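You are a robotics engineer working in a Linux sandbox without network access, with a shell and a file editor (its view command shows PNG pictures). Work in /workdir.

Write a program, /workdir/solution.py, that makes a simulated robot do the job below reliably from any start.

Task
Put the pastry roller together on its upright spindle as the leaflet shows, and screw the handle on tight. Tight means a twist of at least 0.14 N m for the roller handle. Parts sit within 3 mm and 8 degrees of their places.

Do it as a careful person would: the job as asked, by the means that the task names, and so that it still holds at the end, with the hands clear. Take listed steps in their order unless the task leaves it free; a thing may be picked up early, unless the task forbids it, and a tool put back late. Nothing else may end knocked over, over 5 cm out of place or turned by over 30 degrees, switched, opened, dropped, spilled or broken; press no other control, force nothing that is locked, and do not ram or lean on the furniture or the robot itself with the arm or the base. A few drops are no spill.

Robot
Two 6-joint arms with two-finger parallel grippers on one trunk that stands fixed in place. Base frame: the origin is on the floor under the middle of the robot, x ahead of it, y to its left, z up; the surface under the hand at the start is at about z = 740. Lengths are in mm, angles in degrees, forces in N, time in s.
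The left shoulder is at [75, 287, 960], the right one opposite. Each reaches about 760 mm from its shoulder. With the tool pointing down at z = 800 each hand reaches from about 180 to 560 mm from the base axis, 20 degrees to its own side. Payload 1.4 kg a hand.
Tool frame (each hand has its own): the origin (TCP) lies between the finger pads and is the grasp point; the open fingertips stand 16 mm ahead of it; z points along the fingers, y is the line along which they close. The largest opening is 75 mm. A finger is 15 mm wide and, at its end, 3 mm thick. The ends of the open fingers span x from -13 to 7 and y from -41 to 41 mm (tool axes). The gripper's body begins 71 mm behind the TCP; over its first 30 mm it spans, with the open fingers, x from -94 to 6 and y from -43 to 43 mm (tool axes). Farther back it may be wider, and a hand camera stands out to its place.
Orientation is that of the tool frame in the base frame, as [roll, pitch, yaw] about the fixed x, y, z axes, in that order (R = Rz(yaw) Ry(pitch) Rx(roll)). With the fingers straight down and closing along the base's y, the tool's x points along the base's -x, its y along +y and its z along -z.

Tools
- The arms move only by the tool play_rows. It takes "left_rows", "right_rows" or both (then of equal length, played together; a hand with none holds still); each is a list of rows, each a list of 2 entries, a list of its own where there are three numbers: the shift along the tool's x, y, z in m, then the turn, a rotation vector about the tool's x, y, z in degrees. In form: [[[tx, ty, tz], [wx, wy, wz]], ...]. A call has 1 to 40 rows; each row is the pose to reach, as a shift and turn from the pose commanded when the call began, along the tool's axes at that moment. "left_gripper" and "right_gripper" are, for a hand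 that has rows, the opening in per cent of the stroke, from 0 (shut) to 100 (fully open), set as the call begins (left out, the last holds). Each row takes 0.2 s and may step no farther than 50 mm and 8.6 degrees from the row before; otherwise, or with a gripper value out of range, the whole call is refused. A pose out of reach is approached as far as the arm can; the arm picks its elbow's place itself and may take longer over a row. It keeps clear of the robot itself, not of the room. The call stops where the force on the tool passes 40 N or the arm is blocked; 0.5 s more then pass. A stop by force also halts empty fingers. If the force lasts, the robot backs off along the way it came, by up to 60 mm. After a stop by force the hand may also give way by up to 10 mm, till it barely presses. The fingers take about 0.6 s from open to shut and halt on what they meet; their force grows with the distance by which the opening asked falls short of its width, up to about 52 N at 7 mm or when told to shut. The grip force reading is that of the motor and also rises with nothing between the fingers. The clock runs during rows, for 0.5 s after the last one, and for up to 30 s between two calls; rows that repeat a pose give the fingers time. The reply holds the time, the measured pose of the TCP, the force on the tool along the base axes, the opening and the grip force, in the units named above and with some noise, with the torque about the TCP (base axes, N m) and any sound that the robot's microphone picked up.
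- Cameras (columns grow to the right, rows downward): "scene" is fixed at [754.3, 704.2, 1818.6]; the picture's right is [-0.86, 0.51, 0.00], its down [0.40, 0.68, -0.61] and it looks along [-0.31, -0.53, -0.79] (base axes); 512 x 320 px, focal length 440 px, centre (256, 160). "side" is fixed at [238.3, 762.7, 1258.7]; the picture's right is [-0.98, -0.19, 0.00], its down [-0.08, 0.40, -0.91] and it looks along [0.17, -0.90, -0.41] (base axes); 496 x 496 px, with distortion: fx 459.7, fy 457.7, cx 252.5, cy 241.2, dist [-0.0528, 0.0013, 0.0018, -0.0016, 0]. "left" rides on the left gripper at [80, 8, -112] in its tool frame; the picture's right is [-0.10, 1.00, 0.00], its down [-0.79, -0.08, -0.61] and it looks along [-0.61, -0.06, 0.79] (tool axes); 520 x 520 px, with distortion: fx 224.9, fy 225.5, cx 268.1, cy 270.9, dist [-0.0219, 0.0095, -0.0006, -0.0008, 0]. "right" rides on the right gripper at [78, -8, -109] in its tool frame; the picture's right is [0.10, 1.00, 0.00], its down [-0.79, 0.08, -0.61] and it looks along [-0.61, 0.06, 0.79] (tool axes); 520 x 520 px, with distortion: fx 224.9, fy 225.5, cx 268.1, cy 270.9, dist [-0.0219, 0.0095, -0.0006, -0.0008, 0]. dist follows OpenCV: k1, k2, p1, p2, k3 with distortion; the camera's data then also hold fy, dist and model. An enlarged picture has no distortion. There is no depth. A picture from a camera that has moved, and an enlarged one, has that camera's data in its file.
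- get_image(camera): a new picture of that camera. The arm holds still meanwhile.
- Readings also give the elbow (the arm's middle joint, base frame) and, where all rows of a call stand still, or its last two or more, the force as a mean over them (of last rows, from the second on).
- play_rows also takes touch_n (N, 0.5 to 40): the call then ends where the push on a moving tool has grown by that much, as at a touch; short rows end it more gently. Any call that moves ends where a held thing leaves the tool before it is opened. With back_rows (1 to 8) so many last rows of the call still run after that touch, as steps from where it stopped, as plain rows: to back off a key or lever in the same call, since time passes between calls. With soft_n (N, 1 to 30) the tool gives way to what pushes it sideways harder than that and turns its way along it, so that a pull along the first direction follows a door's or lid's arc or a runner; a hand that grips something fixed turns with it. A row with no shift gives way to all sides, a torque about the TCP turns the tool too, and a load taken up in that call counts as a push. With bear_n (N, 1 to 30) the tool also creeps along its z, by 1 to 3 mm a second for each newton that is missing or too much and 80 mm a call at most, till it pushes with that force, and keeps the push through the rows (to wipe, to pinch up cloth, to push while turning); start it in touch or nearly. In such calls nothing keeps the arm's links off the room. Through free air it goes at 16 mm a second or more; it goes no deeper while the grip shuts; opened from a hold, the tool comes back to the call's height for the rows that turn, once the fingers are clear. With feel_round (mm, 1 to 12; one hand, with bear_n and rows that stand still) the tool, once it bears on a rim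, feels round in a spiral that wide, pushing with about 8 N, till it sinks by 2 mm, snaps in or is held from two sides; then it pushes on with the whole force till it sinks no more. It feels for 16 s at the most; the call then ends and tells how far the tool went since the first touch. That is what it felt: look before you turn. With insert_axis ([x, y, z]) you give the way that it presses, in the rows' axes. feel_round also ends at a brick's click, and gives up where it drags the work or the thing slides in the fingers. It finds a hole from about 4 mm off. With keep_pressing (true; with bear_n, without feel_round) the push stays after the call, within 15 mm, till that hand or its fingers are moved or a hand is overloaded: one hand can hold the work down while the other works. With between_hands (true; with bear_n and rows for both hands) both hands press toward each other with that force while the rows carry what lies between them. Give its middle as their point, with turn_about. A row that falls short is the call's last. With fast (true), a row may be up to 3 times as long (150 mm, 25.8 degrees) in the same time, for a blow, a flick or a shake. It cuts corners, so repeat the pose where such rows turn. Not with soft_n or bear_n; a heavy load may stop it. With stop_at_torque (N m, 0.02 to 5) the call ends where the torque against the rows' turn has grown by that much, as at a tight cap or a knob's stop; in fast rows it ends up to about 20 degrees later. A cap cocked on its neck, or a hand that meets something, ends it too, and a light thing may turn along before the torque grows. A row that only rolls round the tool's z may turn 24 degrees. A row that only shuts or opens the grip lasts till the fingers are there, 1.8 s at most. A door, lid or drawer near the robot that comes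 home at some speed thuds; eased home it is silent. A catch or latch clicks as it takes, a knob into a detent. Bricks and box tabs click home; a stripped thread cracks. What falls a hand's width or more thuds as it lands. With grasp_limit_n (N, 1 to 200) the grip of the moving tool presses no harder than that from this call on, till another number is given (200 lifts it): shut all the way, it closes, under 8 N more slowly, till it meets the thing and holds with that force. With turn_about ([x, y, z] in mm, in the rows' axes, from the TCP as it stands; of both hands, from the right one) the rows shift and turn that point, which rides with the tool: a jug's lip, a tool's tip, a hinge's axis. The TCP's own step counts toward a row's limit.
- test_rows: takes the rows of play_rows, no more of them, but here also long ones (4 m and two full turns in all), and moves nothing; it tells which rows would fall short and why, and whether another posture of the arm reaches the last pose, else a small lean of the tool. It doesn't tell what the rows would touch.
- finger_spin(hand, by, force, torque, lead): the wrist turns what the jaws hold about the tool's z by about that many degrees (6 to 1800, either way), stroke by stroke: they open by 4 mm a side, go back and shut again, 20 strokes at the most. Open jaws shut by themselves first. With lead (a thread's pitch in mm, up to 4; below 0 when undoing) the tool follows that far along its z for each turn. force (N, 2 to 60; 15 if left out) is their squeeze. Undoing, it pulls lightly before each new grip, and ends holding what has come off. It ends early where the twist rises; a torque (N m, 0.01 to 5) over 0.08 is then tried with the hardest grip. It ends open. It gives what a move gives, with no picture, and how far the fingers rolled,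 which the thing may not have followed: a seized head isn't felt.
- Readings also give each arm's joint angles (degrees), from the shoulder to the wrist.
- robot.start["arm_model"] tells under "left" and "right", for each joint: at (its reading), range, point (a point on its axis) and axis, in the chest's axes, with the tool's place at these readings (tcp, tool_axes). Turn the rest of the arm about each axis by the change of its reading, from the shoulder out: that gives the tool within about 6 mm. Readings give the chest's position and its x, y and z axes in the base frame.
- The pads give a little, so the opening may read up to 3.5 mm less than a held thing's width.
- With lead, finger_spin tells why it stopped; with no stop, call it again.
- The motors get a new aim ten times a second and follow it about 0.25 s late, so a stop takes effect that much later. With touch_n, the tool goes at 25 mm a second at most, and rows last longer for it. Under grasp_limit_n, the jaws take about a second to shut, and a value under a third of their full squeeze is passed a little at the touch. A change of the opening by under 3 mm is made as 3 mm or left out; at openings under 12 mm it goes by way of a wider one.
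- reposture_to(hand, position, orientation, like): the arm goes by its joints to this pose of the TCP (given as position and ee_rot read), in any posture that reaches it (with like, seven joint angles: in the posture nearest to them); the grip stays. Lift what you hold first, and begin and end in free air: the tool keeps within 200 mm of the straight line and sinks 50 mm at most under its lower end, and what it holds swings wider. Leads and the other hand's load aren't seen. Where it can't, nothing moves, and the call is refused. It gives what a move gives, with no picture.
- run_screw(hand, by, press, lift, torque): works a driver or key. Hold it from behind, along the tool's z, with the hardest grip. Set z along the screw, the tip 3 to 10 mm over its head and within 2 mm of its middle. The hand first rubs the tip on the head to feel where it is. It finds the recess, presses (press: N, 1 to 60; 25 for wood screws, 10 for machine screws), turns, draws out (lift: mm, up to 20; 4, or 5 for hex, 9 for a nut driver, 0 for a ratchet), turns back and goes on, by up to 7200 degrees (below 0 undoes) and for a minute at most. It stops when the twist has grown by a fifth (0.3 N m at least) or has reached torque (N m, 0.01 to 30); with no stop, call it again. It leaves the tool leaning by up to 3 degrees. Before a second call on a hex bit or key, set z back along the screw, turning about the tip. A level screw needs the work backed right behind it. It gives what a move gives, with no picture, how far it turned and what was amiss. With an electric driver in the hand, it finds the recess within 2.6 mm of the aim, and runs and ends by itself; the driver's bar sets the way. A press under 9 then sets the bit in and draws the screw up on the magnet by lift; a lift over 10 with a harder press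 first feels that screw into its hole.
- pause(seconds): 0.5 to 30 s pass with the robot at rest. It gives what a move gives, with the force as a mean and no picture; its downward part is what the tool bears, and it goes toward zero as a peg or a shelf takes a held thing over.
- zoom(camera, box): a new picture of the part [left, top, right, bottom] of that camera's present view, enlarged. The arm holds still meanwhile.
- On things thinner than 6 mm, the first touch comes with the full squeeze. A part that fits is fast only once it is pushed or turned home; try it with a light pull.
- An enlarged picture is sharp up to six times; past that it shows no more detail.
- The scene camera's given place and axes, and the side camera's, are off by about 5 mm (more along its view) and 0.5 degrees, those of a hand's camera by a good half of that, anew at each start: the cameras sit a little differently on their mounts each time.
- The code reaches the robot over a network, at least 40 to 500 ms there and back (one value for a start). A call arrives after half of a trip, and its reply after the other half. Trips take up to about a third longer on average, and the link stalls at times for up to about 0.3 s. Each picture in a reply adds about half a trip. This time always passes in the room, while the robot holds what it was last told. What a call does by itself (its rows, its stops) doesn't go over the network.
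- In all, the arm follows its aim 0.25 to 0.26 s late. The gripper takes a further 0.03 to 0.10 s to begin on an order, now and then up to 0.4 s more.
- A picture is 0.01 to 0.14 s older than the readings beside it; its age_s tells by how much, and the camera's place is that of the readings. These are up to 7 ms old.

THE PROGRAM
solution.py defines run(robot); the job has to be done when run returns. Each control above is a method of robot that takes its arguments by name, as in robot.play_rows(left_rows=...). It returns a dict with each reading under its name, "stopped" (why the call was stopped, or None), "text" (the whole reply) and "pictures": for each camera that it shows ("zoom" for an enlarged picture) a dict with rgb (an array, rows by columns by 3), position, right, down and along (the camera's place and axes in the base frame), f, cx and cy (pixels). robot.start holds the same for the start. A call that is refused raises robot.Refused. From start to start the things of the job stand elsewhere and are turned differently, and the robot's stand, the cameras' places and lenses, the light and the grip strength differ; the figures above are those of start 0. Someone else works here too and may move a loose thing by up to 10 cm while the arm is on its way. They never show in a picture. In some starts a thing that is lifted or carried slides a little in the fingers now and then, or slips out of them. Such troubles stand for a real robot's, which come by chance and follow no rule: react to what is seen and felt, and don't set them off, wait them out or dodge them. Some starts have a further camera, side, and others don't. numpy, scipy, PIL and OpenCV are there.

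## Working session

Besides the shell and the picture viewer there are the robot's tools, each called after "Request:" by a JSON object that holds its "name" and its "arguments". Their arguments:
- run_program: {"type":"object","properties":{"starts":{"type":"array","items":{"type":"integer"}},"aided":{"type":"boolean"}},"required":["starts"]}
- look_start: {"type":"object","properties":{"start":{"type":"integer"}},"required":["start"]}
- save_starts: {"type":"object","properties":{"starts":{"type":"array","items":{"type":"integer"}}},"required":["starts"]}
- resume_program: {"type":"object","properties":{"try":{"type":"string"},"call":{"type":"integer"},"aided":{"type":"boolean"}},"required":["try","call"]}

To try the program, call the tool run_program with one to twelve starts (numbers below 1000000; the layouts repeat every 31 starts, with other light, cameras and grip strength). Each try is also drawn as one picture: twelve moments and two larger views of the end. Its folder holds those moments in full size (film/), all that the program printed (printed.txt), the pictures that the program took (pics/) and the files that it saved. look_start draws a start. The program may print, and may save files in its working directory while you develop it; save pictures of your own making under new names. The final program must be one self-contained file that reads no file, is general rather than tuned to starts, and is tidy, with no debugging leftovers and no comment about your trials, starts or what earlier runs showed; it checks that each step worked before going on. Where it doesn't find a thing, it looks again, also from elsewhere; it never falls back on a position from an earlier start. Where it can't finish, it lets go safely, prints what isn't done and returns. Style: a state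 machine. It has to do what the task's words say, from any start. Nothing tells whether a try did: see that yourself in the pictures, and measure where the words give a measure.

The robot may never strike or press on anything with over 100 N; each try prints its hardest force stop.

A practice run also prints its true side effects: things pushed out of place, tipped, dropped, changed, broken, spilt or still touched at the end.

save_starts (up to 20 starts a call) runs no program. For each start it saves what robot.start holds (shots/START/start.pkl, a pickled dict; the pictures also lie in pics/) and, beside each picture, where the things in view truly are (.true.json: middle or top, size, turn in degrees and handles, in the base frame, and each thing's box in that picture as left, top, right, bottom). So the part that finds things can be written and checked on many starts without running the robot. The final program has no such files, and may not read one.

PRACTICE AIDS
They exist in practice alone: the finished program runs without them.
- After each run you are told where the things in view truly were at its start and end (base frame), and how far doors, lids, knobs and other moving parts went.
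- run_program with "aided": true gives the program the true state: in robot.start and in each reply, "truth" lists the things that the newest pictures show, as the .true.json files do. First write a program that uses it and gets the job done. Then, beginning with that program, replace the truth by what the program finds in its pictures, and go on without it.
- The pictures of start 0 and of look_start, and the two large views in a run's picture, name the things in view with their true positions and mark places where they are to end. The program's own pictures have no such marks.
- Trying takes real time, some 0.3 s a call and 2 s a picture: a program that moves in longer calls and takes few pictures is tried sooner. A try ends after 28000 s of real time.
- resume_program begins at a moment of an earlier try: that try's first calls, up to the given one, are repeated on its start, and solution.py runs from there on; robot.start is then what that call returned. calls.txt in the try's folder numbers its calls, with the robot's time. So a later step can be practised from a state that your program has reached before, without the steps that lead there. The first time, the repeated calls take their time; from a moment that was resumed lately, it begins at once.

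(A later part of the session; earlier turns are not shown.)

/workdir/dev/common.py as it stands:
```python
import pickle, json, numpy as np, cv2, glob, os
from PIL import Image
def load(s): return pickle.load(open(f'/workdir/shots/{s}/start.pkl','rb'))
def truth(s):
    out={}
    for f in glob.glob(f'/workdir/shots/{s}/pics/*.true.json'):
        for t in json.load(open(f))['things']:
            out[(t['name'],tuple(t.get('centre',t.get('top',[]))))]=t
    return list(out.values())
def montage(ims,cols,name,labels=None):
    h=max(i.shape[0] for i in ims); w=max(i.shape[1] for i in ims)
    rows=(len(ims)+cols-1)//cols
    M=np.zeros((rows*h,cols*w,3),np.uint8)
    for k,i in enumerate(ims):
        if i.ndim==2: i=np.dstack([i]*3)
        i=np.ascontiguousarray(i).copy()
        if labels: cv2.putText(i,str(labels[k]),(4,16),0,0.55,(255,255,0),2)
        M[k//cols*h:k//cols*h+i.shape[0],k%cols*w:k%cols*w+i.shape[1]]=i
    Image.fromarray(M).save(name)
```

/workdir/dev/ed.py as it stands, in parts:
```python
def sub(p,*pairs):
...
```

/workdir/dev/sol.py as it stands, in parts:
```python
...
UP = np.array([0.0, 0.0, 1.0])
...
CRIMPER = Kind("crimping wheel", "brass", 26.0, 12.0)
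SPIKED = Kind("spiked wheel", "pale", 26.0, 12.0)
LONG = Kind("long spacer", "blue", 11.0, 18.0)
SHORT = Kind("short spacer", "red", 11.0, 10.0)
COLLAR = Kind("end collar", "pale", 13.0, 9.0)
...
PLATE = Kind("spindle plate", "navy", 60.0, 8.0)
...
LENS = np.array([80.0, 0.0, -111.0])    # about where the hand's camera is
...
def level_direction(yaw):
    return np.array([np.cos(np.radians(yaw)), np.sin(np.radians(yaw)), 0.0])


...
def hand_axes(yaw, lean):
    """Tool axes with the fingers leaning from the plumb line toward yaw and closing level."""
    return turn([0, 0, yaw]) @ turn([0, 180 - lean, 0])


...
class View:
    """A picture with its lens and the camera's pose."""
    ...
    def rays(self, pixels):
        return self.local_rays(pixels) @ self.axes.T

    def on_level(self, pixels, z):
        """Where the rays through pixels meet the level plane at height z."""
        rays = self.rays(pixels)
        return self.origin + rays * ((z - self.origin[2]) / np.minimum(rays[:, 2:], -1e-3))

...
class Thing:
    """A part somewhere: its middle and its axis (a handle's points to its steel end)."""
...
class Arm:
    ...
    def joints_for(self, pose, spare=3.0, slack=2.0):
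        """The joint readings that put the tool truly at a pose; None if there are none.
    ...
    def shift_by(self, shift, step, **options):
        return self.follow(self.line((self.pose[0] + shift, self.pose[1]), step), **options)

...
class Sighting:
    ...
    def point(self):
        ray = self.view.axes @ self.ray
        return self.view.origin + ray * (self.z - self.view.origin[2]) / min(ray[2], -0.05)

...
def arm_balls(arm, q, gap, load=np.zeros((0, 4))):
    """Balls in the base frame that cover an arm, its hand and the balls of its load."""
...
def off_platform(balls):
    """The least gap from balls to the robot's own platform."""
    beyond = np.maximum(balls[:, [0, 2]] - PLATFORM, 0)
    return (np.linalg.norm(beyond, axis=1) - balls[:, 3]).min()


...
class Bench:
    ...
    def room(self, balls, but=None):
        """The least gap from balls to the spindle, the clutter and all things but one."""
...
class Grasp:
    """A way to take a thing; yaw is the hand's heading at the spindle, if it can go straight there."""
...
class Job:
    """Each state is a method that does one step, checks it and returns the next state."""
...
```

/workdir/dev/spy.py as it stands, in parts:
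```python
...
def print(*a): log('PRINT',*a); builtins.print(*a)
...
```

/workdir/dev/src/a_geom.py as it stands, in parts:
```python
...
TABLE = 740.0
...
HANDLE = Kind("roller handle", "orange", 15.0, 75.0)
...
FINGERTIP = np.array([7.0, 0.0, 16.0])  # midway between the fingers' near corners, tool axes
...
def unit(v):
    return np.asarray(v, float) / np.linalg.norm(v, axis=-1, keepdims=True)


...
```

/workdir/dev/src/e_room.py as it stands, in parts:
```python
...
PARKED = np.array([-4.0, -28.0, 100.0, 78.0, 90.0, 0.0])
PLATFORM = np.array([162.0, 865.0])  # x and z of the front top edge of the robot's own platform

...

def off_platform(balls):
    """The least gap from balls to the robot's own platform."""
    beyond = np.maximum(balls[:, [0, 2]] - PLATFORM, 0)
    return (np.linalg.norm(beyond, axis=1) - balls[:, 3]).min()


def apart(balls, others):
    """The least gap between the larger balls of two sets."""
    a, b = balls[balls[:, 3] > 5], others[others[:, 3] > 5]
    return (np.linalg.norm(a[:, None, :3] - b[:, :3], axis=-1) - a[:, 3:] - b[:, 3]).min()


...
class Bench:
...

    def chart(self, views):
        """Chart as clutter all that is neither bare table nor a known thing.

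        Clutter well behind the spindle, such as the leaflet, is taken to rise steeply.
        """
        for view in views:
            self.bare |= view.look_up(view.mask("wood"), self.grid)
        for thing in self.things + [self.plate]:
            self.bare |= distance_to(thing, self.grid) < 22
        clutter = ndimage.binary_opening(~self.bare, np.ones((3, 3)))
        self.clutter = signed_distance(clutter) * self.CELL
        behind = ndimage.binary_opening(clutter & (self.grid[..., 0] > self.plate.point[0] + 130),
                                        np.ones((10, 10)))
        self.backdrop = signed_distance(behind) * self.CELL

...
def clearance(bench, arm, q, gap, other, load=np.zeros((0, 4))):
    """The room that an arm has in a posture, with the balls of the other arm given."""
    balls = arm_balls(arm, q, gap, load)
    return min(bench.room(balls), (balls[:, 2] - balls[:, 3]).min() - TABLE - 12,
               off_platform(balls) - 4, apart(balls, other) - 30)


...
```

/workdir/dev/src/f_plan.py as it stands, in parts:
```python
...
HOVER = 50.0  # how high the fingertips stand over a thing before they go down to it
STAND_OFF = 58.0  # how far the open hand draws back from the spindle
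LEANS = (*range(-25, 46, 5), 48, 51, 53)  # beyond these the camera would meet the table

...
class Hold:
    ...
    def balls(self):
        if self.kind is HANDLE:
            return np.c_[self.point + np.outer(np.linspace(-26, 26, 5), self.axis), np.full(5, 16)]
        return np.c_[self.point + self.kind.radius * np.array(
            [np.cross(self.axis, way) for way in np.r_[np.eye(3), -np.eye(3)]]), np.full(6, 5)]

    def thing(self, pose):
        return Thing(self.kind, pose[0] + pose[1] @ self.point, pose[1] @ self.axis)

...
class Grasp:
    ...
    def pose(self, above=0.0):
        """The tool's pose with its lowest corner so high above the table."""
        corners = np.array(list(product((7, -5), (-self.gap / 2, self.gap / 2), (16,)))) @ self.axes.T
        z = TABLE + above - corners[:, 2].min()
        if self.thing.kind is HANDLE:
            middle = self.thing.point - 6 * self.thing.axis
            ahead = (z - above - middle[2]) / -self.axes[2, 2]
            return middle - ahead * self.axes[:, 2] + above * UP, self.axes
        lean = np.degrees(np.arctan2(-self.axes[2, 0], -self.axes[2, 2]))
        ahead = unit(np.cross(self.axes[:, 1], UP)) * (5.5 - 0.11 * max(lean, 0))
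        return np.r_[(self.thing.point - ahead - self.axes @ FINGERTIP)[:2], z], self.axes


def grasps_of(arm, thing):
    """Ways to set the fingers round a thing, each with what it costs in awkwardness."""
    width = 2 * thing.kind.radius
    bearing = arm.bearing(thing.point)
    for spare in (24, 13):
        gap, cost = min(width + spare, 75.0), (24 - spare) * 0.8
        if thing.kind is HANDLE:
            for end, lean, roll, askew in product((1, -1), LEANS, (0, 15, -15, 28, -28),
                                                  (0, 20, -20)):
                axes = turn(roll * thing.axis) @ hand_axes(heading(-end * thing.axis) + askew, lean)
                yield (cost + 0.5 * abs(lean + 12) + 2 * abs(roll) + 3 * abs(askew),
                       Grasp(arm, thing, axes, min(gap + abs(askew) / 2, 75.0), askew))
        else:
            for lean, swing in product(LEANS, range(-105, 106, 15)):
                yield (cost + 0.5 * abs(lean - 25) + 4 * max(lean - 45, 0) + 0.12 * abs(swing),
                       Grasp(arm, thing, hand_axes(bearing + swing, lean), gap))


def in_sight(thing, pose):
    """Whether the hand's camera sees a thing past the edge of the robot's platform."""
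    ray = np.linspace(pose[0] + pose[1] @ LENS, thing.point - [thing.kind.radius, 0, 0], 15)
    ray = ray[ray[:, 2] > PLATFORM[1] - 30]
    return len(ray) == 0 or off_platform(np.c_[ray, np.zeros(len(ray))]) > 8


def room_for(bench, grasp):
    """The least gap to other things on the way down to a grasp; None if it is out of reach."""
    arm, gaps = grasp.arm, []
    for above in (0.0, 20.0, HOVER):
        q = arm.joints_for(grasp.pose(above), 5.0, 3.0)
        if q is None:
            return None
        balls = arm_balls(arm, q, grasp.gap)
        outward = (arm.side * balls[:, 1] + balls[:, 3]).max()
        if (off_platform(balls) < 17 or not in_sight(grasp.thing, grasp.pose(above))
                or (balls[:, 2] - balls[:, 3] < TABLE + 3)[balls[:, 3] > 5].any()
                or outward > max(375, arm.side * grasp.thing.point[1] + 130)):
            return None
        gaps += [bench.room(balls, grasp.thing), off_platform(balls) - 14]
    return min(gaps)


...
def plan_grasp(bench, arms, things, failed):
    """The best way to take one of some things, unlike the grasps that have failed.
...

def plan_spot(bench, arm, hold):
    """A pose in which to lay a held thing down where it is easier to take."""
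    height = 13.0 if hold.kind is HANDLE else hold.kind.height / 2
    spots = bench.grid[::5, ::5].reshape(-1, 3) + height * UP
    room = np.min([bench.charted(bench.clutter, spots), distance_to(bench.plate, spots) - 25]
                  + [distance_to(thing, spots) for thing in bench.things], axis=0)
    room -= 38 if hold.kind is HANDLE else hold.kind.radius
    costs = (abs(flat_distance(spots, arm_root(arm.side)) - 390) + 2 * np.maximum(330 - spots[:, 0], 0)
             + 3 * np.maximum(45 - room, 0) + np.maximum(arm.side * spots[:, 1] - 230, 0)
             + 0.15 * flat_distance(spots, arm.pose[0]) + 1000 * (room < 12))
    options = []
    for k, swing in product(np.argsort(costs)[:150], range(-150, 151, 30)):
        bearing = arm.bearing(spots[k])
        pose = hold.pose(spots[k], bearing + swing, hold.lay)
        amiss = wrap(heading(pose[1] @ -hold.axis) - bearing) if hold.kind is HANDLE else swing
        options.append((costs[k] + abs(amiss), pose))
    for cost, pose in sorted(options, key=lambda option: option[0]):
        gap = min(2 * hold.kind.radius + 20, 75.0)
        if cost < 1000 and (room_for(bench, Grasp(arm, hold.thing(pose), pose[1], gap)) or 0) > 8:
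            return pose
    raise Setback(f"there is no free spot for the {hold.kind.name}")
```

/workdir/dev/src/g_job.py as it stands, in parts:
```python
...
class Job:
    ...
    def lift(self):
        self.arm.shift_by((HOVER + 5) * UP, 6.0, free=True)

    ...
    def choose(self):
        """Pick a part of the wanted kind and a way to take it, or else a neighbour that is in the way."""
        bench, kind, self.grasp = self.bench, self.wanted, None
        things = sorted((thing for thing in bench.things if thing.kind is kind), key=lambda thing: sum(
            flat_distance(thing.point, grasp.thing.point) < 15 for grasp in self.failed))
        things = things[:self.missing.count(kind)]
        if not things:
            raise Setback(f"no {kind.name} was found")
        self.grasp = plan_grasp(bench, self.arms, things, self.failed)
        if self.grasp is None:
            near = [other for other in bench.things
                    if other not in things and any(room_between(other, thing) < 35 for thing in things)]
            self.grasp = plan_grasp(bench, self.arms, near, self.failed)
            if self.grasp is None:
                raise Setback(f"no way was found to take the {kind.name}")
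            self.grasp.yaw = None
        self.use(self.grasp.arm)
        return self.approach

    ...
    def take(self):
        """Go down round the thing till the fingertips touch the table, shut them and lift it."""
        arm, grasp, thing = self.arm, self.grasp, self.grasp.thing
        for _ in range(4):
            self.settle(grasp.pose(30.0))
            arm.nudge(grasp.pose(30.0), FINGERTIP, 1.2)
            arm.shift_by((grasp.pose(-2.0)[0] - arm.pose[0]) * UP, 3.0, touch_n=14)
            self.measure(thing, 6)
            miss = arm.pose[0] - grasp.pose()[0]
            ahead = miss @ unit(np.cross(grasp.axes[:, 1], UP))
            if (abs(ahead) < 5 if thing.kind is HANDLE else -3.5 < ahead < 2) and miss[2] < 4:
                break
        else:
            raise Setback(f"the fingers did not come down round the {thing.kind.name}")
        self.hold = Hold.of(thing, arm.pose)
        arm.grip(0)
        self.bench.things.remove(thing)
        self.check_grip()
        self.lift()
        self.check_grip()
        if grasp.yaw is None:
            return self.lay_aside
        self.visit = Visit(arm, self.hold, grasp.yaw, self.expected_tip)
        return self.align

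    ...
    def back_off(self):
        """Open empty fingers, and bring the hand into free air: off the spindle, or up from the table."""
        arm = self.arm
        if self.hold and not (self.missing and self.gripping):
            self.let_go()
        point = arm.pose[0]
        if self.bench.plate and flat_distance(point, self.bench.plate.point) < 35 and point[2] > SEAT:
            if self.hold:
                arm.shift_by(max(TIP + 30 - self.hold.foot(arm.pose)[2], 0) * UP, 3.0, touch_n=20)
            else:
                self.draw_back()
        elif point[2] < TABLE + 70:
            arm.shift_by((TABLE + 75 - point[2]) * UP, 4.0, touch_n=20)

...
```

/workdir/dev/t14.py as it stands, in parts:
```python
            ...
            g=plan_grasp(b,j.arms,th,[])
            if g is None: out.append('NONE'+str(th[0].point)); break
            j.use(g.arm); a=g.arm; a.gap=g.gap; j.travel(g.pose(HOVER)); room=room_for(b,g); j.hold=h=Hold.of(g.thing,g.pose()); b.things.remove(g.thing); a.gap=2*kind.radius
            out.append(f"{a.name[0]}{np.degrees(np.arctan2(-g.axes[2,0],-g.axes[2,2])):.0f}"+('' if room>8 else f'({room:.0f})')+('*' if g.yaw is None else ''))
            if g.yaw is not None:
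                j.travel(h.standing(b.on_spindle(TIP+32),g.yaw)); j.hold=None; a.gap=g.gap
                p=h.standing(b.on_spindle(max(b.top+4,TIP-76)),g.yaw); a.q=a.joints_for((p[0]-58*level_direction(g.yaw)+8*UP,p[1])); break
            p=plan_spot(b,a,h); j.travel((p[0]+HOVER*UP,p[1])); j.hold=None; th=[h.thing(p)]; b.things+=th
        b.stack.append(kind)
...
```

```bash
cd /workdir/dev; ls ../shots/29/pics ../runs/028_start29 ../runs/028_start29/*/ | head -40; python3 - <<'E'
from common import *
s=load(29)
ims=[cv2.resize(s['pictures'][c]['rgb'],None,fx=1.6,fy=1.6,interpolation=cv2.INTER_CUBIC) for c in s['pictures'] if c in('scene','side')]
montage(ims,2,'m1.png')
for t in truth(29): print(t['name'],t.get('centre'))
for L in range(31):
    T=[t for t in truth(L) if 'centre' in t and t['centre'][0]<215]
    if T: print(L,[(t['name'],t['centre'][:2]) for t in T])
E
```

```text
../runs/028_start29:
calls.txt
film
film.png
out.pkl
pics
printed.txt
solution.py

../runs/028_start29/film/:
00_0s.png
01_5s.png
02_5s.png
03_10s.png
04_15s.png
05_20s.png
06_20s.png
07_25s.png
08_30s.png
09_35s.png
10_35s.png
11_40s.png

../runs/028_start29/pics/:
000_left.json
000_left.png
000_right.json
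000_right.png
000_scene.json
000_scene.png
000_side.json
000_side.png

../shots/29/pics:
000_left.json
000_left.png
000_left.true.json
000_right.json
000_right.png
000_right.true.json
crimping wheel [224.0, 65.0, 746.0]
long spacer [371.0, -205.0, 749.0]
spiked wheel [301.0, 148.0, 746.0]
short spacer [530.0, -212.0, 745.0]
spiked wheel [458.0, 238.0, 746.0]
short spacer [505.0, 89.0, 745.0]
spiked wheel [274.0, -38.0, 746.0]
long spacer [354.0, -109.0, 749.0]
crimping wheel [196.0, 203.0, 746.0]
end collar [177.0, -168.0, 744.0]
roller handle [295.0, -207.0, 754.0]
roller spindle [375.0, -2.0, 853.0]
long card divider [335.0, 329.0, 766.0]
short card divider [335.0, 365.0, 766.0]
short card divider [335.0, 401.0, 766.0]
divider stand [335.0, 383.0, 750.0]
17 [('long spacer', [206.0, -119.0])]
29 [('crimping wheel', [196.0, 203.0]), ('end collar', [177.0, -168.0])]
```

View /workdir/dev/m1.png

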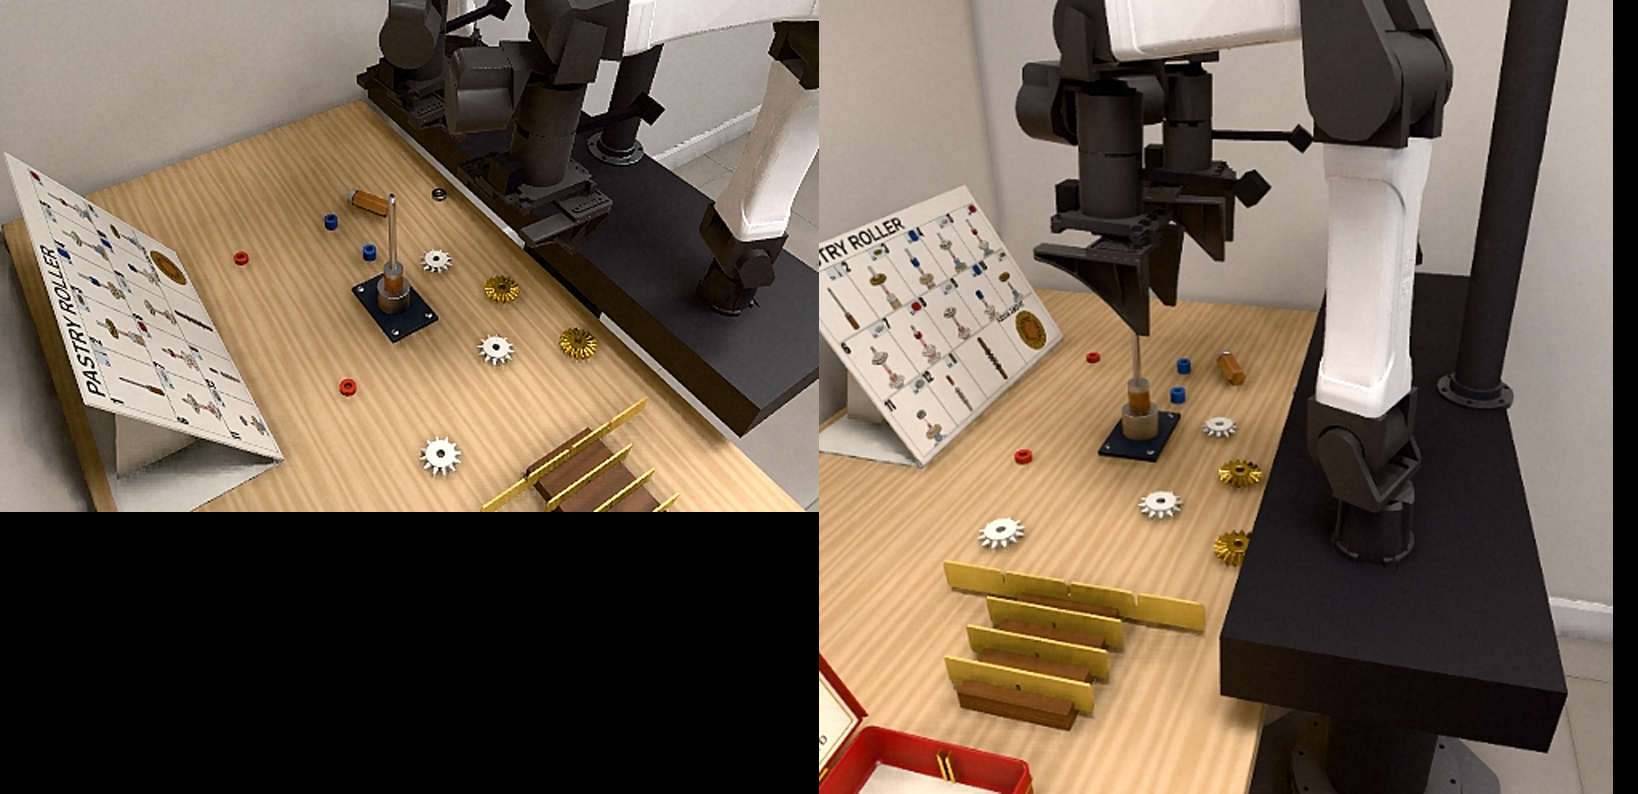

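```bash
cd /workdir/dev; cat > t41.py <<'E'
from common import *
from sol import *
np.set_printoptions(precision=0,suppress=True,linewidth=250)
class R: Refused=KeyError
rob=R(); rob.start=load(29); j=Job(rob)
th=Thing(COLLAR,np.array([177.,-168,744.5]),UP)
for arm in j.arms:
  bearing=arm.bearing(th.point); print(arm.name,bearing)
  for lean in range(-45,56,10):
    row=[]
    for swing in range(-120,121,15):
        g=Grasp(arm,th,hand_axes(bearing+swing,lean),39.)
        r=[];sg=[]
        for above in (0,20,50):
            q=arm.joints_for(g.pose(above),5,3)
            if q is None: r=None;break
            r.append(off_platform(arm_balls(arm,q,39)))
            pose=g.pose(above); ray=np.linspace(pose[0]+pose[1]@LENS,th.point-[13,0,0],60); ray=ray[ray[:,2]>835]
            sg.append(off_platform(np.c_[ray,np.zeros(len(ray))]) if len(ray) else 99)
        row.append('   --   ' if r is None else f'{min(r):3.0f}/{min(sg):3.0f} ')
    print(f'{lean:4d}',''.join(row))
E
python3 t41.py; cat ../runs/028_start29/printed.txt | head -60; tail -40 ../runs/028_start29/solution.py
```

```text
left -75.96375653207353
 -45 -38/  0 -38/  0    --      --      --      --      --      --      --      --      --      --      --      --      --     0/ 22   0/ 19 
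 -35 -36/  5 -37/  4 -38/  5    --      --      --      --      --      --      --      --      --      --      --     4/ 11   0/ 11   0/ 10 
 -25 -34/ 16 -34/ 17 -34/ 16    --      --      --      --      --      --      --      --      --      --      --     4/  0   0/  0  -4/  2 
 -15 -34/ 29 -34/ 30 -34/ 29 -34/ 27    --      --      --      --      --      --      --      --      --     9/  0   4/  0  -1/  0  -4/  0 
  -5    --   -34/ 43 -34/ 42 -34/ 38 -34/ 33    --      --      --      --      --      --      --    -1/  0   4/  0   1/  0  -4/  0    --   
   5    --   -34/ 59 -34/ 57 -34/ 53 -34/ 45 -34/ 35 -29/ 23 -20/ 10 -16/  0 -16/  0 -16/  0 -16/  0  -9/  0  -6/  0  -8/  0 -16/  0    --   
  15    --   -34/ 75 -34/ 73 -32/ 67 -30/ 57 -27/ 44 -23/ 28 -19/ 11 -16/  0 -16/  0 -16/  0 -16/  0 -16/  0 -15/  0 -16/  0 -16/  0    --   
  25    --   -16/ 99 -16/ 96 -16/ 88 -16/ 74 -16/ 56 -17/ 35 -19/ 13 -20/  0 -22/  0 -23/  0 -24/  0 -24/  0 -24/  0 -24/  0 -24/  0    --   
  35    --      --   -15/ 99 -16/ 99 -16/ 95 -16/ 72 -16/ 44 -19/ 15 -25/  0 -32/  0 -34/  0 -34/  0 -34/  0 -34/  0 -34/  0    --      --   
  45    --      --    -7/ 99 -13/ 99 -14/ 99 -16/ 99 -16/ 99 -18/ 99 -30/ 99 -34/ 99 -34/ 99 -34/ 99 -34/ 99 -34/ 99 -34/ 99    --      --   
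  55    --      --      --    -4/ 99  -7/ 99 -16/ 99 -16/ 99 -18/ 99 -34/ 99 -34/ 99 -34/ 99 -34/ 99 -34/ 99 -34/ 99    --      --      --   
right 48.447386851865204
 -45 -10/ 13  -4/ 17   0/ 20   0/ 22   5/ 23   8/ 24   3/ 23   0/ 21   0/ 18  -4/ 15 -16/ 11 -33/  7 -38/  3 -38/  0 -38/  0 -38/  0 -38/  0 
 -35 -13/  9  -4/ 10   0/ 11   0/ 11   5/ 11   8/ 11   3/ 11   0/ 11  -2/ 10  -4/  9 -16/  9 -31/  8 -38/  7 -38/  6 -38/  5 -38/  5 -38/  5 
 -25 -16/  5  -4/  3  -2/  2   0/  0   5/  0   8/  0   3/  0   0/  0  -4/  3  -9/  4 -16/  6 -25/  9 -34/ 11 -34/ 13 -34/ 15 -34/ 16 -34/ 17 
 -15 -16/  1 -10/  0  -4/  0   0/  0   5/  0   8/  0   3/  0  -3/  0  -4/  0 -16/  0 -16/  4 -24/ 10 -34/ 15 -34/ 20 -34/ 24 -34/ 27 -34/ 29 
  -5 -16/  0 -16/  0 -10/  0  -4/  0   2/  0   4/  0  -3/  0  -5/  0 -14/  0 -16/  0 -16/  2 -22/ 11 -34/ 19 -34/ 27 -34/ 34 -34/ 39 -34/ 42 
   5 -16/  0 -16/  0 -16/  0 -14/  0  -6/  0  -6/  0 -10/  0 -16/  0 -16/  0 -16/  0 -16/  0 -21/ 12 -30/ 25 -34/ 37 -34/ 46 -34/ 54 -34/ 58 
  15    --   -16/  0 -16/  0 -16/  0 -16/  0 -16/  0 -16/  0 -16/  0 -16/  0 -16/  0 -16/  0 -20/ 14 -24/ 31 -27/ 46 -31/ 59 -33/ 68    --   
  25    --      --   -23/  0 -24/  0 -24/  0 -24/  0 -24/  0    --      --      --   -20/  0 -19/ 17 -17/ 39 -16/ 59 -16/ 77    --      --   
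  35    --      --      --   -34/  0 -34/  0    --      --      --      --      --      --      --   -16/ 49 -16/ 76    --      --      --   
  45    --      --      --   -34/ 99 -34/ 99    --      --      --      --      --      --      --   -16/ 99 -16/ 99    --      --      --   
  55    --      --      --      --   -34/ 99    --      --      --      --      --      --      --   -16/ 99    --      --      --      --   
500 {'stopped': 'None', 'text': 'right hand would fall short: row 2, 3 (row 2: the arm would ', 'right hand would fall short': "row 2, 3 (row 2: the arm would meet the robot's body; short ", 'truth': "[{'name': 'crimping wheel', 'centre': [224.0, 65.0, 746.0], ", 'pictures': '{}'}

    def set_down(self):
        """Lower the held thing where the hand is, till it touches, and let go of it."""
        self.arm.shift_by((TABLE + 10 - self.arm.pose[0][2]) * UP, 4.0, touch_n=12)
        self.let_go()
        self.back_off()

    def give_up(self):
        """Put down what is held, draw the hand clear and tell what is left undone."""
        steps = self.back_off, self.lay_aside, self.set_down, self.park
        for step in steps if self.bench.plate else ():
            try:
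                if self.hold or step in (self.back_off, self.park):
                    step()
            except (Setback, self.robot.Refused) as setback:
                print(f"While drawing clear: {setback}.")
        undone = [f"the {kind.name} is not on" for kind in self.missing] + ["the handle is not tight"]
        print(f"Not done: {'; '.join(undone)}.")


def run(robot):
    Job(robot).run()

import pickle,time
def run(robot):
    j=Job(robot); out=[]; rng=np.random.default_rng(1); t0=time.time()
    for a in j.arms: a.reset_aim(PARKED)
    a=j.arms[1]
    while len(out)<500 and time.time()-t0<480:
        th=Thing(SPIKED,np.array([rng.uniform(170,340),rng.uniform(-330,220),746]),UP)
        g=Grasp(a,th,hand_axes(a.bearing(th.point)+rng.uniform(-110,110),rng.uniform(-25,53)),75.); P=g.pose(rng.choice([0,30,60]))
        q=a.joints_for(P)
        if q is None: continue
        d=off_platform(a,arm_balls(a,q,75))
        if not -12<d<30: continue
        point,axes=a.aim
        rows=[[((p-point)@axes/1000).tolist(),turn_vector(axes.T@r).tolist()] for p,r in [(P[0]+[70,0,150],P[1]),(P[0]+[50,0,20],P[1]),P]]
        t=time.time(); r=robot.test_rows(right_rows=rows); out.append((q,d,r['text'],time.time()-t))
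    print(len(out),{k:str(v)[:60] for k,v in r.items()})
    pickle.dump(out,open('out.pkl','wb'))
```

```bash
cd /workdir/dev; cat ed.py; python3 - <<'E'
from common import *
from sol import *
v=View(load(29)['pictures']['side'])
top=v.on_level([(251.3,394.4)],862)[0]; r=v.rays([(251.3,434.4)])[0]
t=(top[1]-v.origin[1])/r[1]; print(top,v.origin+t*r)
E
```

```text
def sub(p,*pairs):
    s=open(p).read()
    for a,b in pairs:
        if isinstance(a,tuple):
            assert s.count(a[0])==1,(p,a,s.count(a[0])); i=s.index(a[0]); j=s.index(a[1],i+1) if a[1] else len(s); s=s[:i]+b+s[j:]
        else:
            assert s.count(a)==1,(p,a,s.count(a)); s=s.replace(a,b)
    open(p,'w').write(s)
[160.02722085 431.83187784 862.        ] [160.0507653  431.83187784 792.98498518]
```

```bash
cd /workdir/dev; python3 - <<'E'
from ed import sub
sub('src/e_room.py',
("PLATFORM = np.array([162.0, 865.0])  # x and z of the front top edge of the robot's own platform",
 "PLATFORM_FRONT, PLATFORM_LOW, PLATFORM_TOP = 162.0, 785.0, 865.0  # the slab on which the arms stand"),
(("def off_platform(balls):","def apart("),'''def off_platform(points, radii=0.0):
    """The least gap from balls to the robot's own platform."""
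    x, _, z = np.transpose(points)
    gaps = np.hypot(np.maximum(x - PLATFORM_FRONT, 0), z - np.clip(z, PLATFORM_LOW, PLATFORM_TOP))
    return (gaps - radii).min()


'''),
("off_platform(balls) - 4,","off_platform(balls[:, :3], balls[:, 3]) - 4,"))
sub('src/e_room.py',(("def off_platform(points","def apart("),'''def off_platform(balls):
    """The least gap from balls to the robot's own platform."""
    x, _, z, radii = balls.T
    gaps = np.hypot(np.maximum(x - PLATFORM_FRONT, 0), z - np.clip(z, PLATFORM_LOW, PLATFORM_TOP))
    return (gaps - radii).min()


'''),("off_platform(balls[:, :3], balls[:, 3]) - 4,","off_platform(balls) - 4,"))
sub('src/f_plan.py',
("LEANS = (*range(-25, 46, 5), 48, 51, 53)  # beyond these the camera would meet the table","LEANS = (*range(-35, 46, 5), 48, 51, 53)  # beyond these the hand would meet the table"),
("(5.5 - 0.11 * max(lean, 0))","(5.5 - 0.11 * lean)"),
(("    ray = np.linspace(pose[0] + pose[1] @ LENS","def room_for"),'''    ray = np.linspace(pose[0] + pose[1] @ LENS, thing.point - [thing.kind.radius, 0, 0], 25)
    return off_platform(np.c_[ray, np.zeros(len(ray))]) > 6


'''))
E
./build.sh spy.py; python3 t41.py | tail -12; (python3 t14.py 29 17 19 25 > o1.txt &  python3 t14.py 6 11 16 18 > o2.txt; wait; cat o1.txt o2.txt)
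```

```text
right 48.447386851865204
 -45 -11/ 12  -4/ 15   0/ 18   0/ 20   0/ 21   3/ 21   0/ 21   0/ 19  -2/ 17  -4/ 14 -16/ 11 -32/  7 -38/  4 -38/  0 -38/  0 -38/  0 -38/  0 
 -35 -14/  8  -4/  9  -1/  9   0/  9   1/ 10   4/ 10   0/ 10   0/  9  -4/  9  -5/  9 -16/  8 -31/  8 -38/  7 -38/  7 -38/  7 -38/  6 -38/  6 
 -25 -16/  5  -4/  3  -4/  0   0/  0   2/  0   5/  0   0/  0   0/  0  -4/  1 -10/  4 -16/  6 -25/  9 -34/ 11 -34/ 14 -34/ 16 -34/ 17 -34/ 18 
 -15 -16/  1 -11/  0  -4/  0  -1/  0   3/  0   7/  0   1/  0  -4/  0  -5/  0 -16/  0 -16/  4 -24/ 10 -34/ 15 -34/ 21 -34/ 25 -34/ 28 -34/ 30 
  -5 -16/  0 -16/  0 -10/  0  -4/  0   2/  0   4/  0  -3/  0  -5/  0 -14/  0 -16/  0 -16/  1 -22/ 11 -34/ 20 -34/ 28 -34/ 34 -34/ 39 -34/ 42 
   5 -16/  0 -16/  0 -16/  0 -14/  0  -6/  0  -6/  0 -10/  0 -16/  0 -16/  0 -16/  0 -16/  0 -21/ 12 -30/ 25 -34/ 37 -34/ 46 -34/ 54 -34/ 58 
  15    --   -16/  0 -16/  0 -16/  0 -16/  0 -16/  0 -16/  0 -16/  0 -16/  0 -16/  0 -16/  0 -20/ 14 -24/ 31 -27/ 46 -31/ 59 -33/ 68    --   
  25    --      --   -23/  0 -24/  0 -24/  0 -24/  0 -24/  0    --      --      --   -20/  0 -19/ 17 -17/ 39 -16/ 59 -16/ 77    --      --   
  35    --      --      --   -34/  0 -34/  0    --      --      --      --      --      --      --   -16/ 49 -16/ 76    --      --      --   
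  45    --      --      --   -34/ 99 -34/ 99    --      --      --      --      --      --      --   -16/ 99 -16/ 99    --      --      --   
  55    --      --      --      --   -34/ 99    --      --      --      --      --      --      --   -16/ 99    --      --      --      --   
29 r-20* r25 r25 l25 r25 l25 l25 r25 r25 l-25(8)* l25 NONE[ 177. -168.  744.] r-10 rows 576 5s route max 0.2 med 0.09
17 l25 r15 l25 r25 l25 l45 r25 l-25* l25 r35 l25 r-10 rows 699 5s route max 0.2 med 0.09
19 r25 r25 r25 r25 r10 r25 r-20* r25 r25 l35(7) r25 l5(4) rows 540 4s route max 0.2 med 0.08
25 l25 r25 l25 r25 l25 r25 r48 l25 l25 l35 l-5(8) rows 556 3s route max 0.3 med 0.07
6 r25 r25 r25 r25 r25 l40 r30 r30 r25 l40 r35* r-10 rows 584 3s route max 0.2 med 0.06
11 r25 r25 r25 r25 l30 l30 l30 l30 r35 r25 r0* r-10 rows 526 3s route max 0.2 med 0.07
16 r25 r25 r25 r25 r25 r25 r25 r25 r25 r25 r0* r-5 rows 513 3s route max 0.2 med 0.08
18 l35 r45 l35 l35 r45 r45 l45 r45 l35 l35 l-10* l-10 rows 646 4s route max 0.1 med 0.07
```

```bash
cd /workdir/dev; python3 - <<'E'
from ed import sub
sub('src/e_room.py',("162.0, 785.0, 865.0","162.0, 790.0, 865.0"),
("def apart(balls","""def way_up(point):
    \"\"\"The shift for each mm of rise from a point on the table, which slants off the platform.\"\"\"
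    return UP + [np.clip((PLATFORM_FRONT + 50 - point[0]) / 40, 0, 1), 0, 0]


def apart(balls"""))
sub('src/f_plan.py',
(('''        z = TABLE + above - corners''','\n\ndef grasps_of'),'''        z, rise = TABLE - corners[:, 2].min(), above * way_up(self.thing.point)
        if self.thing.kind is HANDLE:
            middle = self.thing.point - 6 * self.thing.axis
            return middle + (z - middle[2]) / self.axes[2, 2] * self.axes[:, 2] + rise, self.axes
        lean = np.degrees(np.arctan2(-self.axes[2, 0], -self.axes[2, 2]))
        ahead = unit(np.cross(self.axes[:, 1], UP)) * (5.5 - 0.11 * lean)
        return np.r_[(self.thing.point - ahead - self.axes @ FINGERTIP)[:2], z] + rise, self.axes
'''))
sub('src/g_job.py',
("self.arm.shift_by((HOVER + 5) * UP, 6.0, free=True)","self.arm.shift_by((HOVER + 5) * way_up(self.arm.pose[0]), 6.0, free=True)"),
("arm.shift_by((grasp.pose(-2.0)[0] - arm.pose[0]) * UP, 3.0, touch_n=14)","arm.shift_by((grasp.pose(-2.0)[0] - arm.pose[0])[2] * way_up(thing.point), 3.0, touch_n=14)"),
("arm.shift_by((TABLE + 75 - point[2]) * UP, 4.0, touch_n=20)","arm.shift_by((TABLE + 75 - point[2]) * way_up(point), 4.0, touch_n=20)"))
E
./build.sh spy.py; python3 t41.py | tail -11 | head -4; (python3 t14.py $(seq 0 15) > o1.txt &  python3 t14.py $(seq 16 30) > o2.txt; wait; cat o1.txt o2.txt)
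```

```text
 -45 -11/ 16  -4/ 20   6/ 23  17/ 26  25/ 27  30/ 28  21/ 27  13/ 25   1/ 22  -4/ 18 -16/ 14 -32/  9 -38/  5 -38/  0 -38/  0 -38/  0 -38/  0 
 -35 -14/ 11  -4/ 11   1/ 12  12/ 12  20/ 12  25/ 12  16/ 12   8/ 12  -4/ 12  -5/ 11 -16/ 11 -31/ 10 -38/  9 -38/  9 -38/  8 -38/  8 -38/  8 
 -25 -16/  6  -4/  3  -4/  0   7/  0  15/  0  19/  0  11/  0   2/  0  -4/  1 -10/  4 -16/  8 -25/ 11 -34/ 14 -34/ 17 -34/ 20 -34/ 22 -34/ 23 
 -15 -16/  1 -11/  0  -4/  0  -0/  0  10/  0  13/  0   5/  0  -4/  0  -5/  0 -16/  0 -16/  5 -24/ 12 -34/ 20 -34/ 27 -34/ 33 -34/ 37 -34/ 40 
0 l30 r25 r25 r25 r25 r35 l30 r25 r25 r25 r-15 rows 523 3s route max 0.2 med 0.08
1 r25 r25 l35 r25 r25 r25 r30 l35 l35 r25 l5(8) rows 537 3s route max 0.1 med 0.07
2 r25 r25 l30 r25 l30 r15(5) r25 l30 r25 r25 r-10 rows 523 3s route max 0.2 med 0.08
3 r30 r30 r30 r30 l40 r30 l40 r30 r30 r30 r-5 rows 534 3s route max 0.2 med 0.07
4 l40 l40 l40 r45 l40 l45(2) l40 r45 l40 l40 r-10 rows 533 4s route max 0.2 med 0.05
5 l35 l40 l35 r35 r35 r40 l35 r48 r35 l35 r-5 rows 523 3s route max 0.1 med 0.05
6 r25 r25 r25 r25 r25 l40 r30 r30 r25 l40 r35* r-10 rows 584 3s route max 0.2 med 0.05
7 l25 r35 l25 l25 l25 r35 l30 r35 l25 r35 r-10 rows 570 2s route max 0.2 med 0.07
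8 r30 r30 r30 r30 r30 r35 r30(5) r30 r30 r30 r-10 rows 484 3s route max 0.2 med 0.07
9 l35 l35 r40 r40 r40 l51 l40 l35 l35 r40 r-5 rows 538 3s route max 0.2 med 0.07
10 r25 r25 r25 r25 l35 l35 l35 r25 r25 r25 r5 rows 484 3s route max 0.2 med 0.06
11 r25 r25 r25 r25 l30 l30 l30 l30 r35 r25 r0* r-10 rows 526 3s route max 0.2 med 0.06
12 l25 r30 l25 l25 l25 r30 l25 l25 l45 l25 l-10 rows 545 2s route max 0.2 med 0.06
13 r25 r25 r25 r25 r25 r25 r25 l45 r25 r25 r-10 rows 493 3s route max 0.5 med 0.06
14 r30 r30 r30 r30 r30 r35 r30 r30 r30 l53 r5 rows 484 2s route max 0.2 med 0.06
15 l25 r25 r25 r25 r25 l25 r25 l25 r25 r25 r-10 rows 512 3s route max 0.2 med 0.08
16 r25 r25 r25 r25 r25 r25 r25 r25 r25 r25 r0* r-5 rows 513 3s route max 0.2 med 0.08
17 l25 r15 l25 r25 l25 l45 r25 l-25* l25 r35 l25 r-10 rows 702 5s route max 0.2 med 0.09
18 l35 r45 l35 l35 r45 r45 l45 r45 l35 l35 l-10* l-10 rows 646 4s route max 0.1 med 0.07
19 r25 r25 r25 r25 r10 r25 r-20* r25 r25 l35(7) r25 l5(4) rows 540 4s route max 0.2 med 0.07
20 l40 l45 l40 r48 l40 r48 l40 l45 l40 l40 l45* l-10 rows 543 6s route max 0.1 med 0.07
21 r35 r35 r35 r35 r35 r35 r35 l53 r35 r35(7) r25* r-10 rows 541 4s route max 0.2 med 0.06
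22 l25 r35 l25 l25 l25 l25 l25 r35 l20 r35 r-5 rows 541 2s route max 0.2 med 0.06
23 r25 r25 l25 r25 l25 r25 l25 l25 l25 l25 r-10 rows 504 2s route max 0.2 med 0.05
24 l25 r35 l25 r35 l25 l20(8) r35 r35 l25 l25 r5 rows 602 3s route max 0.1 med 0.07
25 l25 r25 l25 r25 l25 r25 r48 l25 l25 l35 l-5(8) rows 556 3s route max 0.2 med 0.06
26 l25 r25 l25 r25 l25 r25 l25 l25 l-15* l25 l25 r-10 rows 569 3s route max 0.2 med 0.05
27 l35 l35 l35 r35 l35 r35 l35 l35 r35 l35 r-10 rows 554 3s route max 0.1 med 0.05
28 r35 r35 r35 r35 r40 r35(7) r48 r35 r35 r35 r5 rows 462 3s route max 0.1 med 0.07
29 r-20* r25 r25 l25 r25 l25 l25 r25 r25 l-30* l25 NONE[ 177. -168.  744.] r-10 rows 569 4s route max 0.2 med 0.07
30 r25 r25 r25 r25 r25 r25 l40 r25 r30 r25 r-5 rows 491 3s route max 0.2 med 0.07
```

```bash
cd /workdir/dev; cat > t42.py <<'E'
from common import *
from sol import *
np.set_printoptions(precision=0,suppress=True,linewidth=250)
KN={k.name:k for k in (CRIMPER,SPIKED,LONG,SHORT,COLLAR,HANDLE)}
class R: Refused=KeyError
rob=R(); rob.start=load(29); j=Job(rob); b=j.bench; T=truth(29); sp=[t for t in T if 'spindle' in t['name']]
b.plate=Thing(PLATE,np.r_[sp[0]['centre'][:2],744.],level_direction(sp[0]['yaw'])); b.bare[:]=True; b.bare[-1]=False
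b.things=[Thing(KN[t['name']],np.array(t['centre'],float),level_direction(t['yaw']+180) if 'handle' in t['name'] else UP) for t in T if t['name'] in('end collar','roller handle')]
b.clutter=b.backdrop=np.full(b.CELLS,300.)
th=b.things[0]; print(b.things)
arm=j.arms[1]; bearing=arm.bearing(th.point)
for lean in range(-35,-15,5):
    row=[]
    for swing in range(-75,-15,5):
        g=Grasp(arm,th,hand_axes(bearing+swing,lean),39.); r=[];sg=[];rm=[]
        for above in (0,20,50):
            q=arm.joints_for(g.pose(above),5,3)
            B=arm_balls(arm,q,39); r.append(off_platform(B)); rm.append(b.room(B,th))
            pose=g.pose(above); ray=np.linspace(pose[0]+pose[1]@LENS,th.point-[13,0,0],25)
            sg.append(off_platform(np.c_[ray,np.zeros(len(ray))]))
        row.append(f'{min(r):3.0f}/{min(sg):3.0f}/{min(rm):3.0f}  ')
    print(f'{lean:4d}',''.join(row))
E
python3 t42.py
```

```text
[Thing(kind=Kind(name='end collar', colour='pale', radius=13.0, height=9.0), point=array([ 177., -168.,  744.]), axis=array([0., 0., 1.])), Thing(kind=Kind(name='roller handle', colour='orange', radius=15.0, height=75.0), point=array([ 295., -207.,  754.]), axis=array([ 0., -1.,  0.]))]
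 -35  12/  7/-14   15/  7/-14   17/  7/-14   20/  7/-14   23/  7/-14   26/  7/-14   25/  7/-14   22/  7/-15   19/  7/-16   16/  7/-11   13/  7/ -4   11/  7/  4  
 -30   9/  4/ -9   12/  4/-12   15/  4/-10   18/  4/ -4   20/  4/ -6   23/  3/-12   22/  3/-12   19/  4/-12   16/  4/-12   14/  4/-11   11/  4/ -4    9/  4/  5  
 -25   7/  0/ -3   10/  0/ -3   12/  0/ -3   15/  0/ -1   18/  0/ -3   20/  0/ -3   19/  0/ -3   17/  0/ -3   14/  0/ -3   11/  0/ -3    9/  0/ -3    5/  0/  5  
 -20   3/  0/  6    7/  0/  6   10/  0/  6   12/  0/  6   15/  0/  6   18/  0/  6   17/  0/  6   14/  0/  6   11/  0/  6    9/  0/  6    5/  0/  6    2/  0/  9  
```

```bash
cd /workdir/dev; python3 - <<'E'
from ed import sub
sub('src/f_plan.py',("def plan_spot(",'''def in_the_way(bench, arms, things, failed):
    """The loose neighbours that leave no room for the best way to take one of some things."""
    grasp = plan_grasp(bench.with_only([]), arms, things, failed)
    return [other for other in bench.things if grasp and room_for(bench.with_only([other]), grasp) < 2]


def plan_spot('''))
sub('src/e_room.py',("    def chart(self, views):",'''    def with_only(self, things):
        bench = copy(self)
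        bench.things = things
        return bench

    def chart(self, views):'''))
sub('src/g_job.py',(("            near = [other for other in bench.things","            if self.grasp is None:\n                raise"),'''            neighbours = in_the_way(bench, self.arms, things, self.failed)
            self.grasp = plan_grasp(bench, self.arms, neighbours, self.failed)
'''))
sub('t14.py',("            if g is None: out.append('NONE'","            if g is None:\n                g=plan_grasp(b,j.arms,in_the_way(b,j.arms,th,[]),[])\n                if g: g.yaw=None; out.append('nb')\n            if g is None: out.append('NONE'"),
("th=[h.thing(p)]; b.things+=th","b.things.insert(0,h.thing(p)); th=[t for t in b.things if t.kind is kind]; out.append(str(b.things[0].point[:2]))"))
E
./build.sh spy.py; (python3 t14.py 29 > o1.txt &  python3 t14.py 17 19 26 > o2.txt; wait; cat o1.txt o2.txt)
```

```text
29 r-20* [ 440. -240.] r25 r25 l25 r25 l25 l25 r25 r25 l-30* [420. 160.] l25 nb r-10* [ 440. -220.] r-35* [ 320. -180.] l25 r-10 rows 733 6s route max 0.2 med 0.07
17 l25 r15 l25 r25 l25 l45 r25 l-25* [340. 100.] l25 r35 l25 r-10 rows 702 5s route max 0.2 med 0.09
19 r25 r25 r25 r25 r10 r25 r-20* [ 420. -280.] r25 r25 l35(7) r25 l5(4) rows 540 4s route max 0.2 med 0.07
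26 l25 r25 l25 r25 l25 r25 l25 l25 l-15* [440. 200.] l25 l25 r-10 rows 569 3s route max 0.2 med 0.06
```

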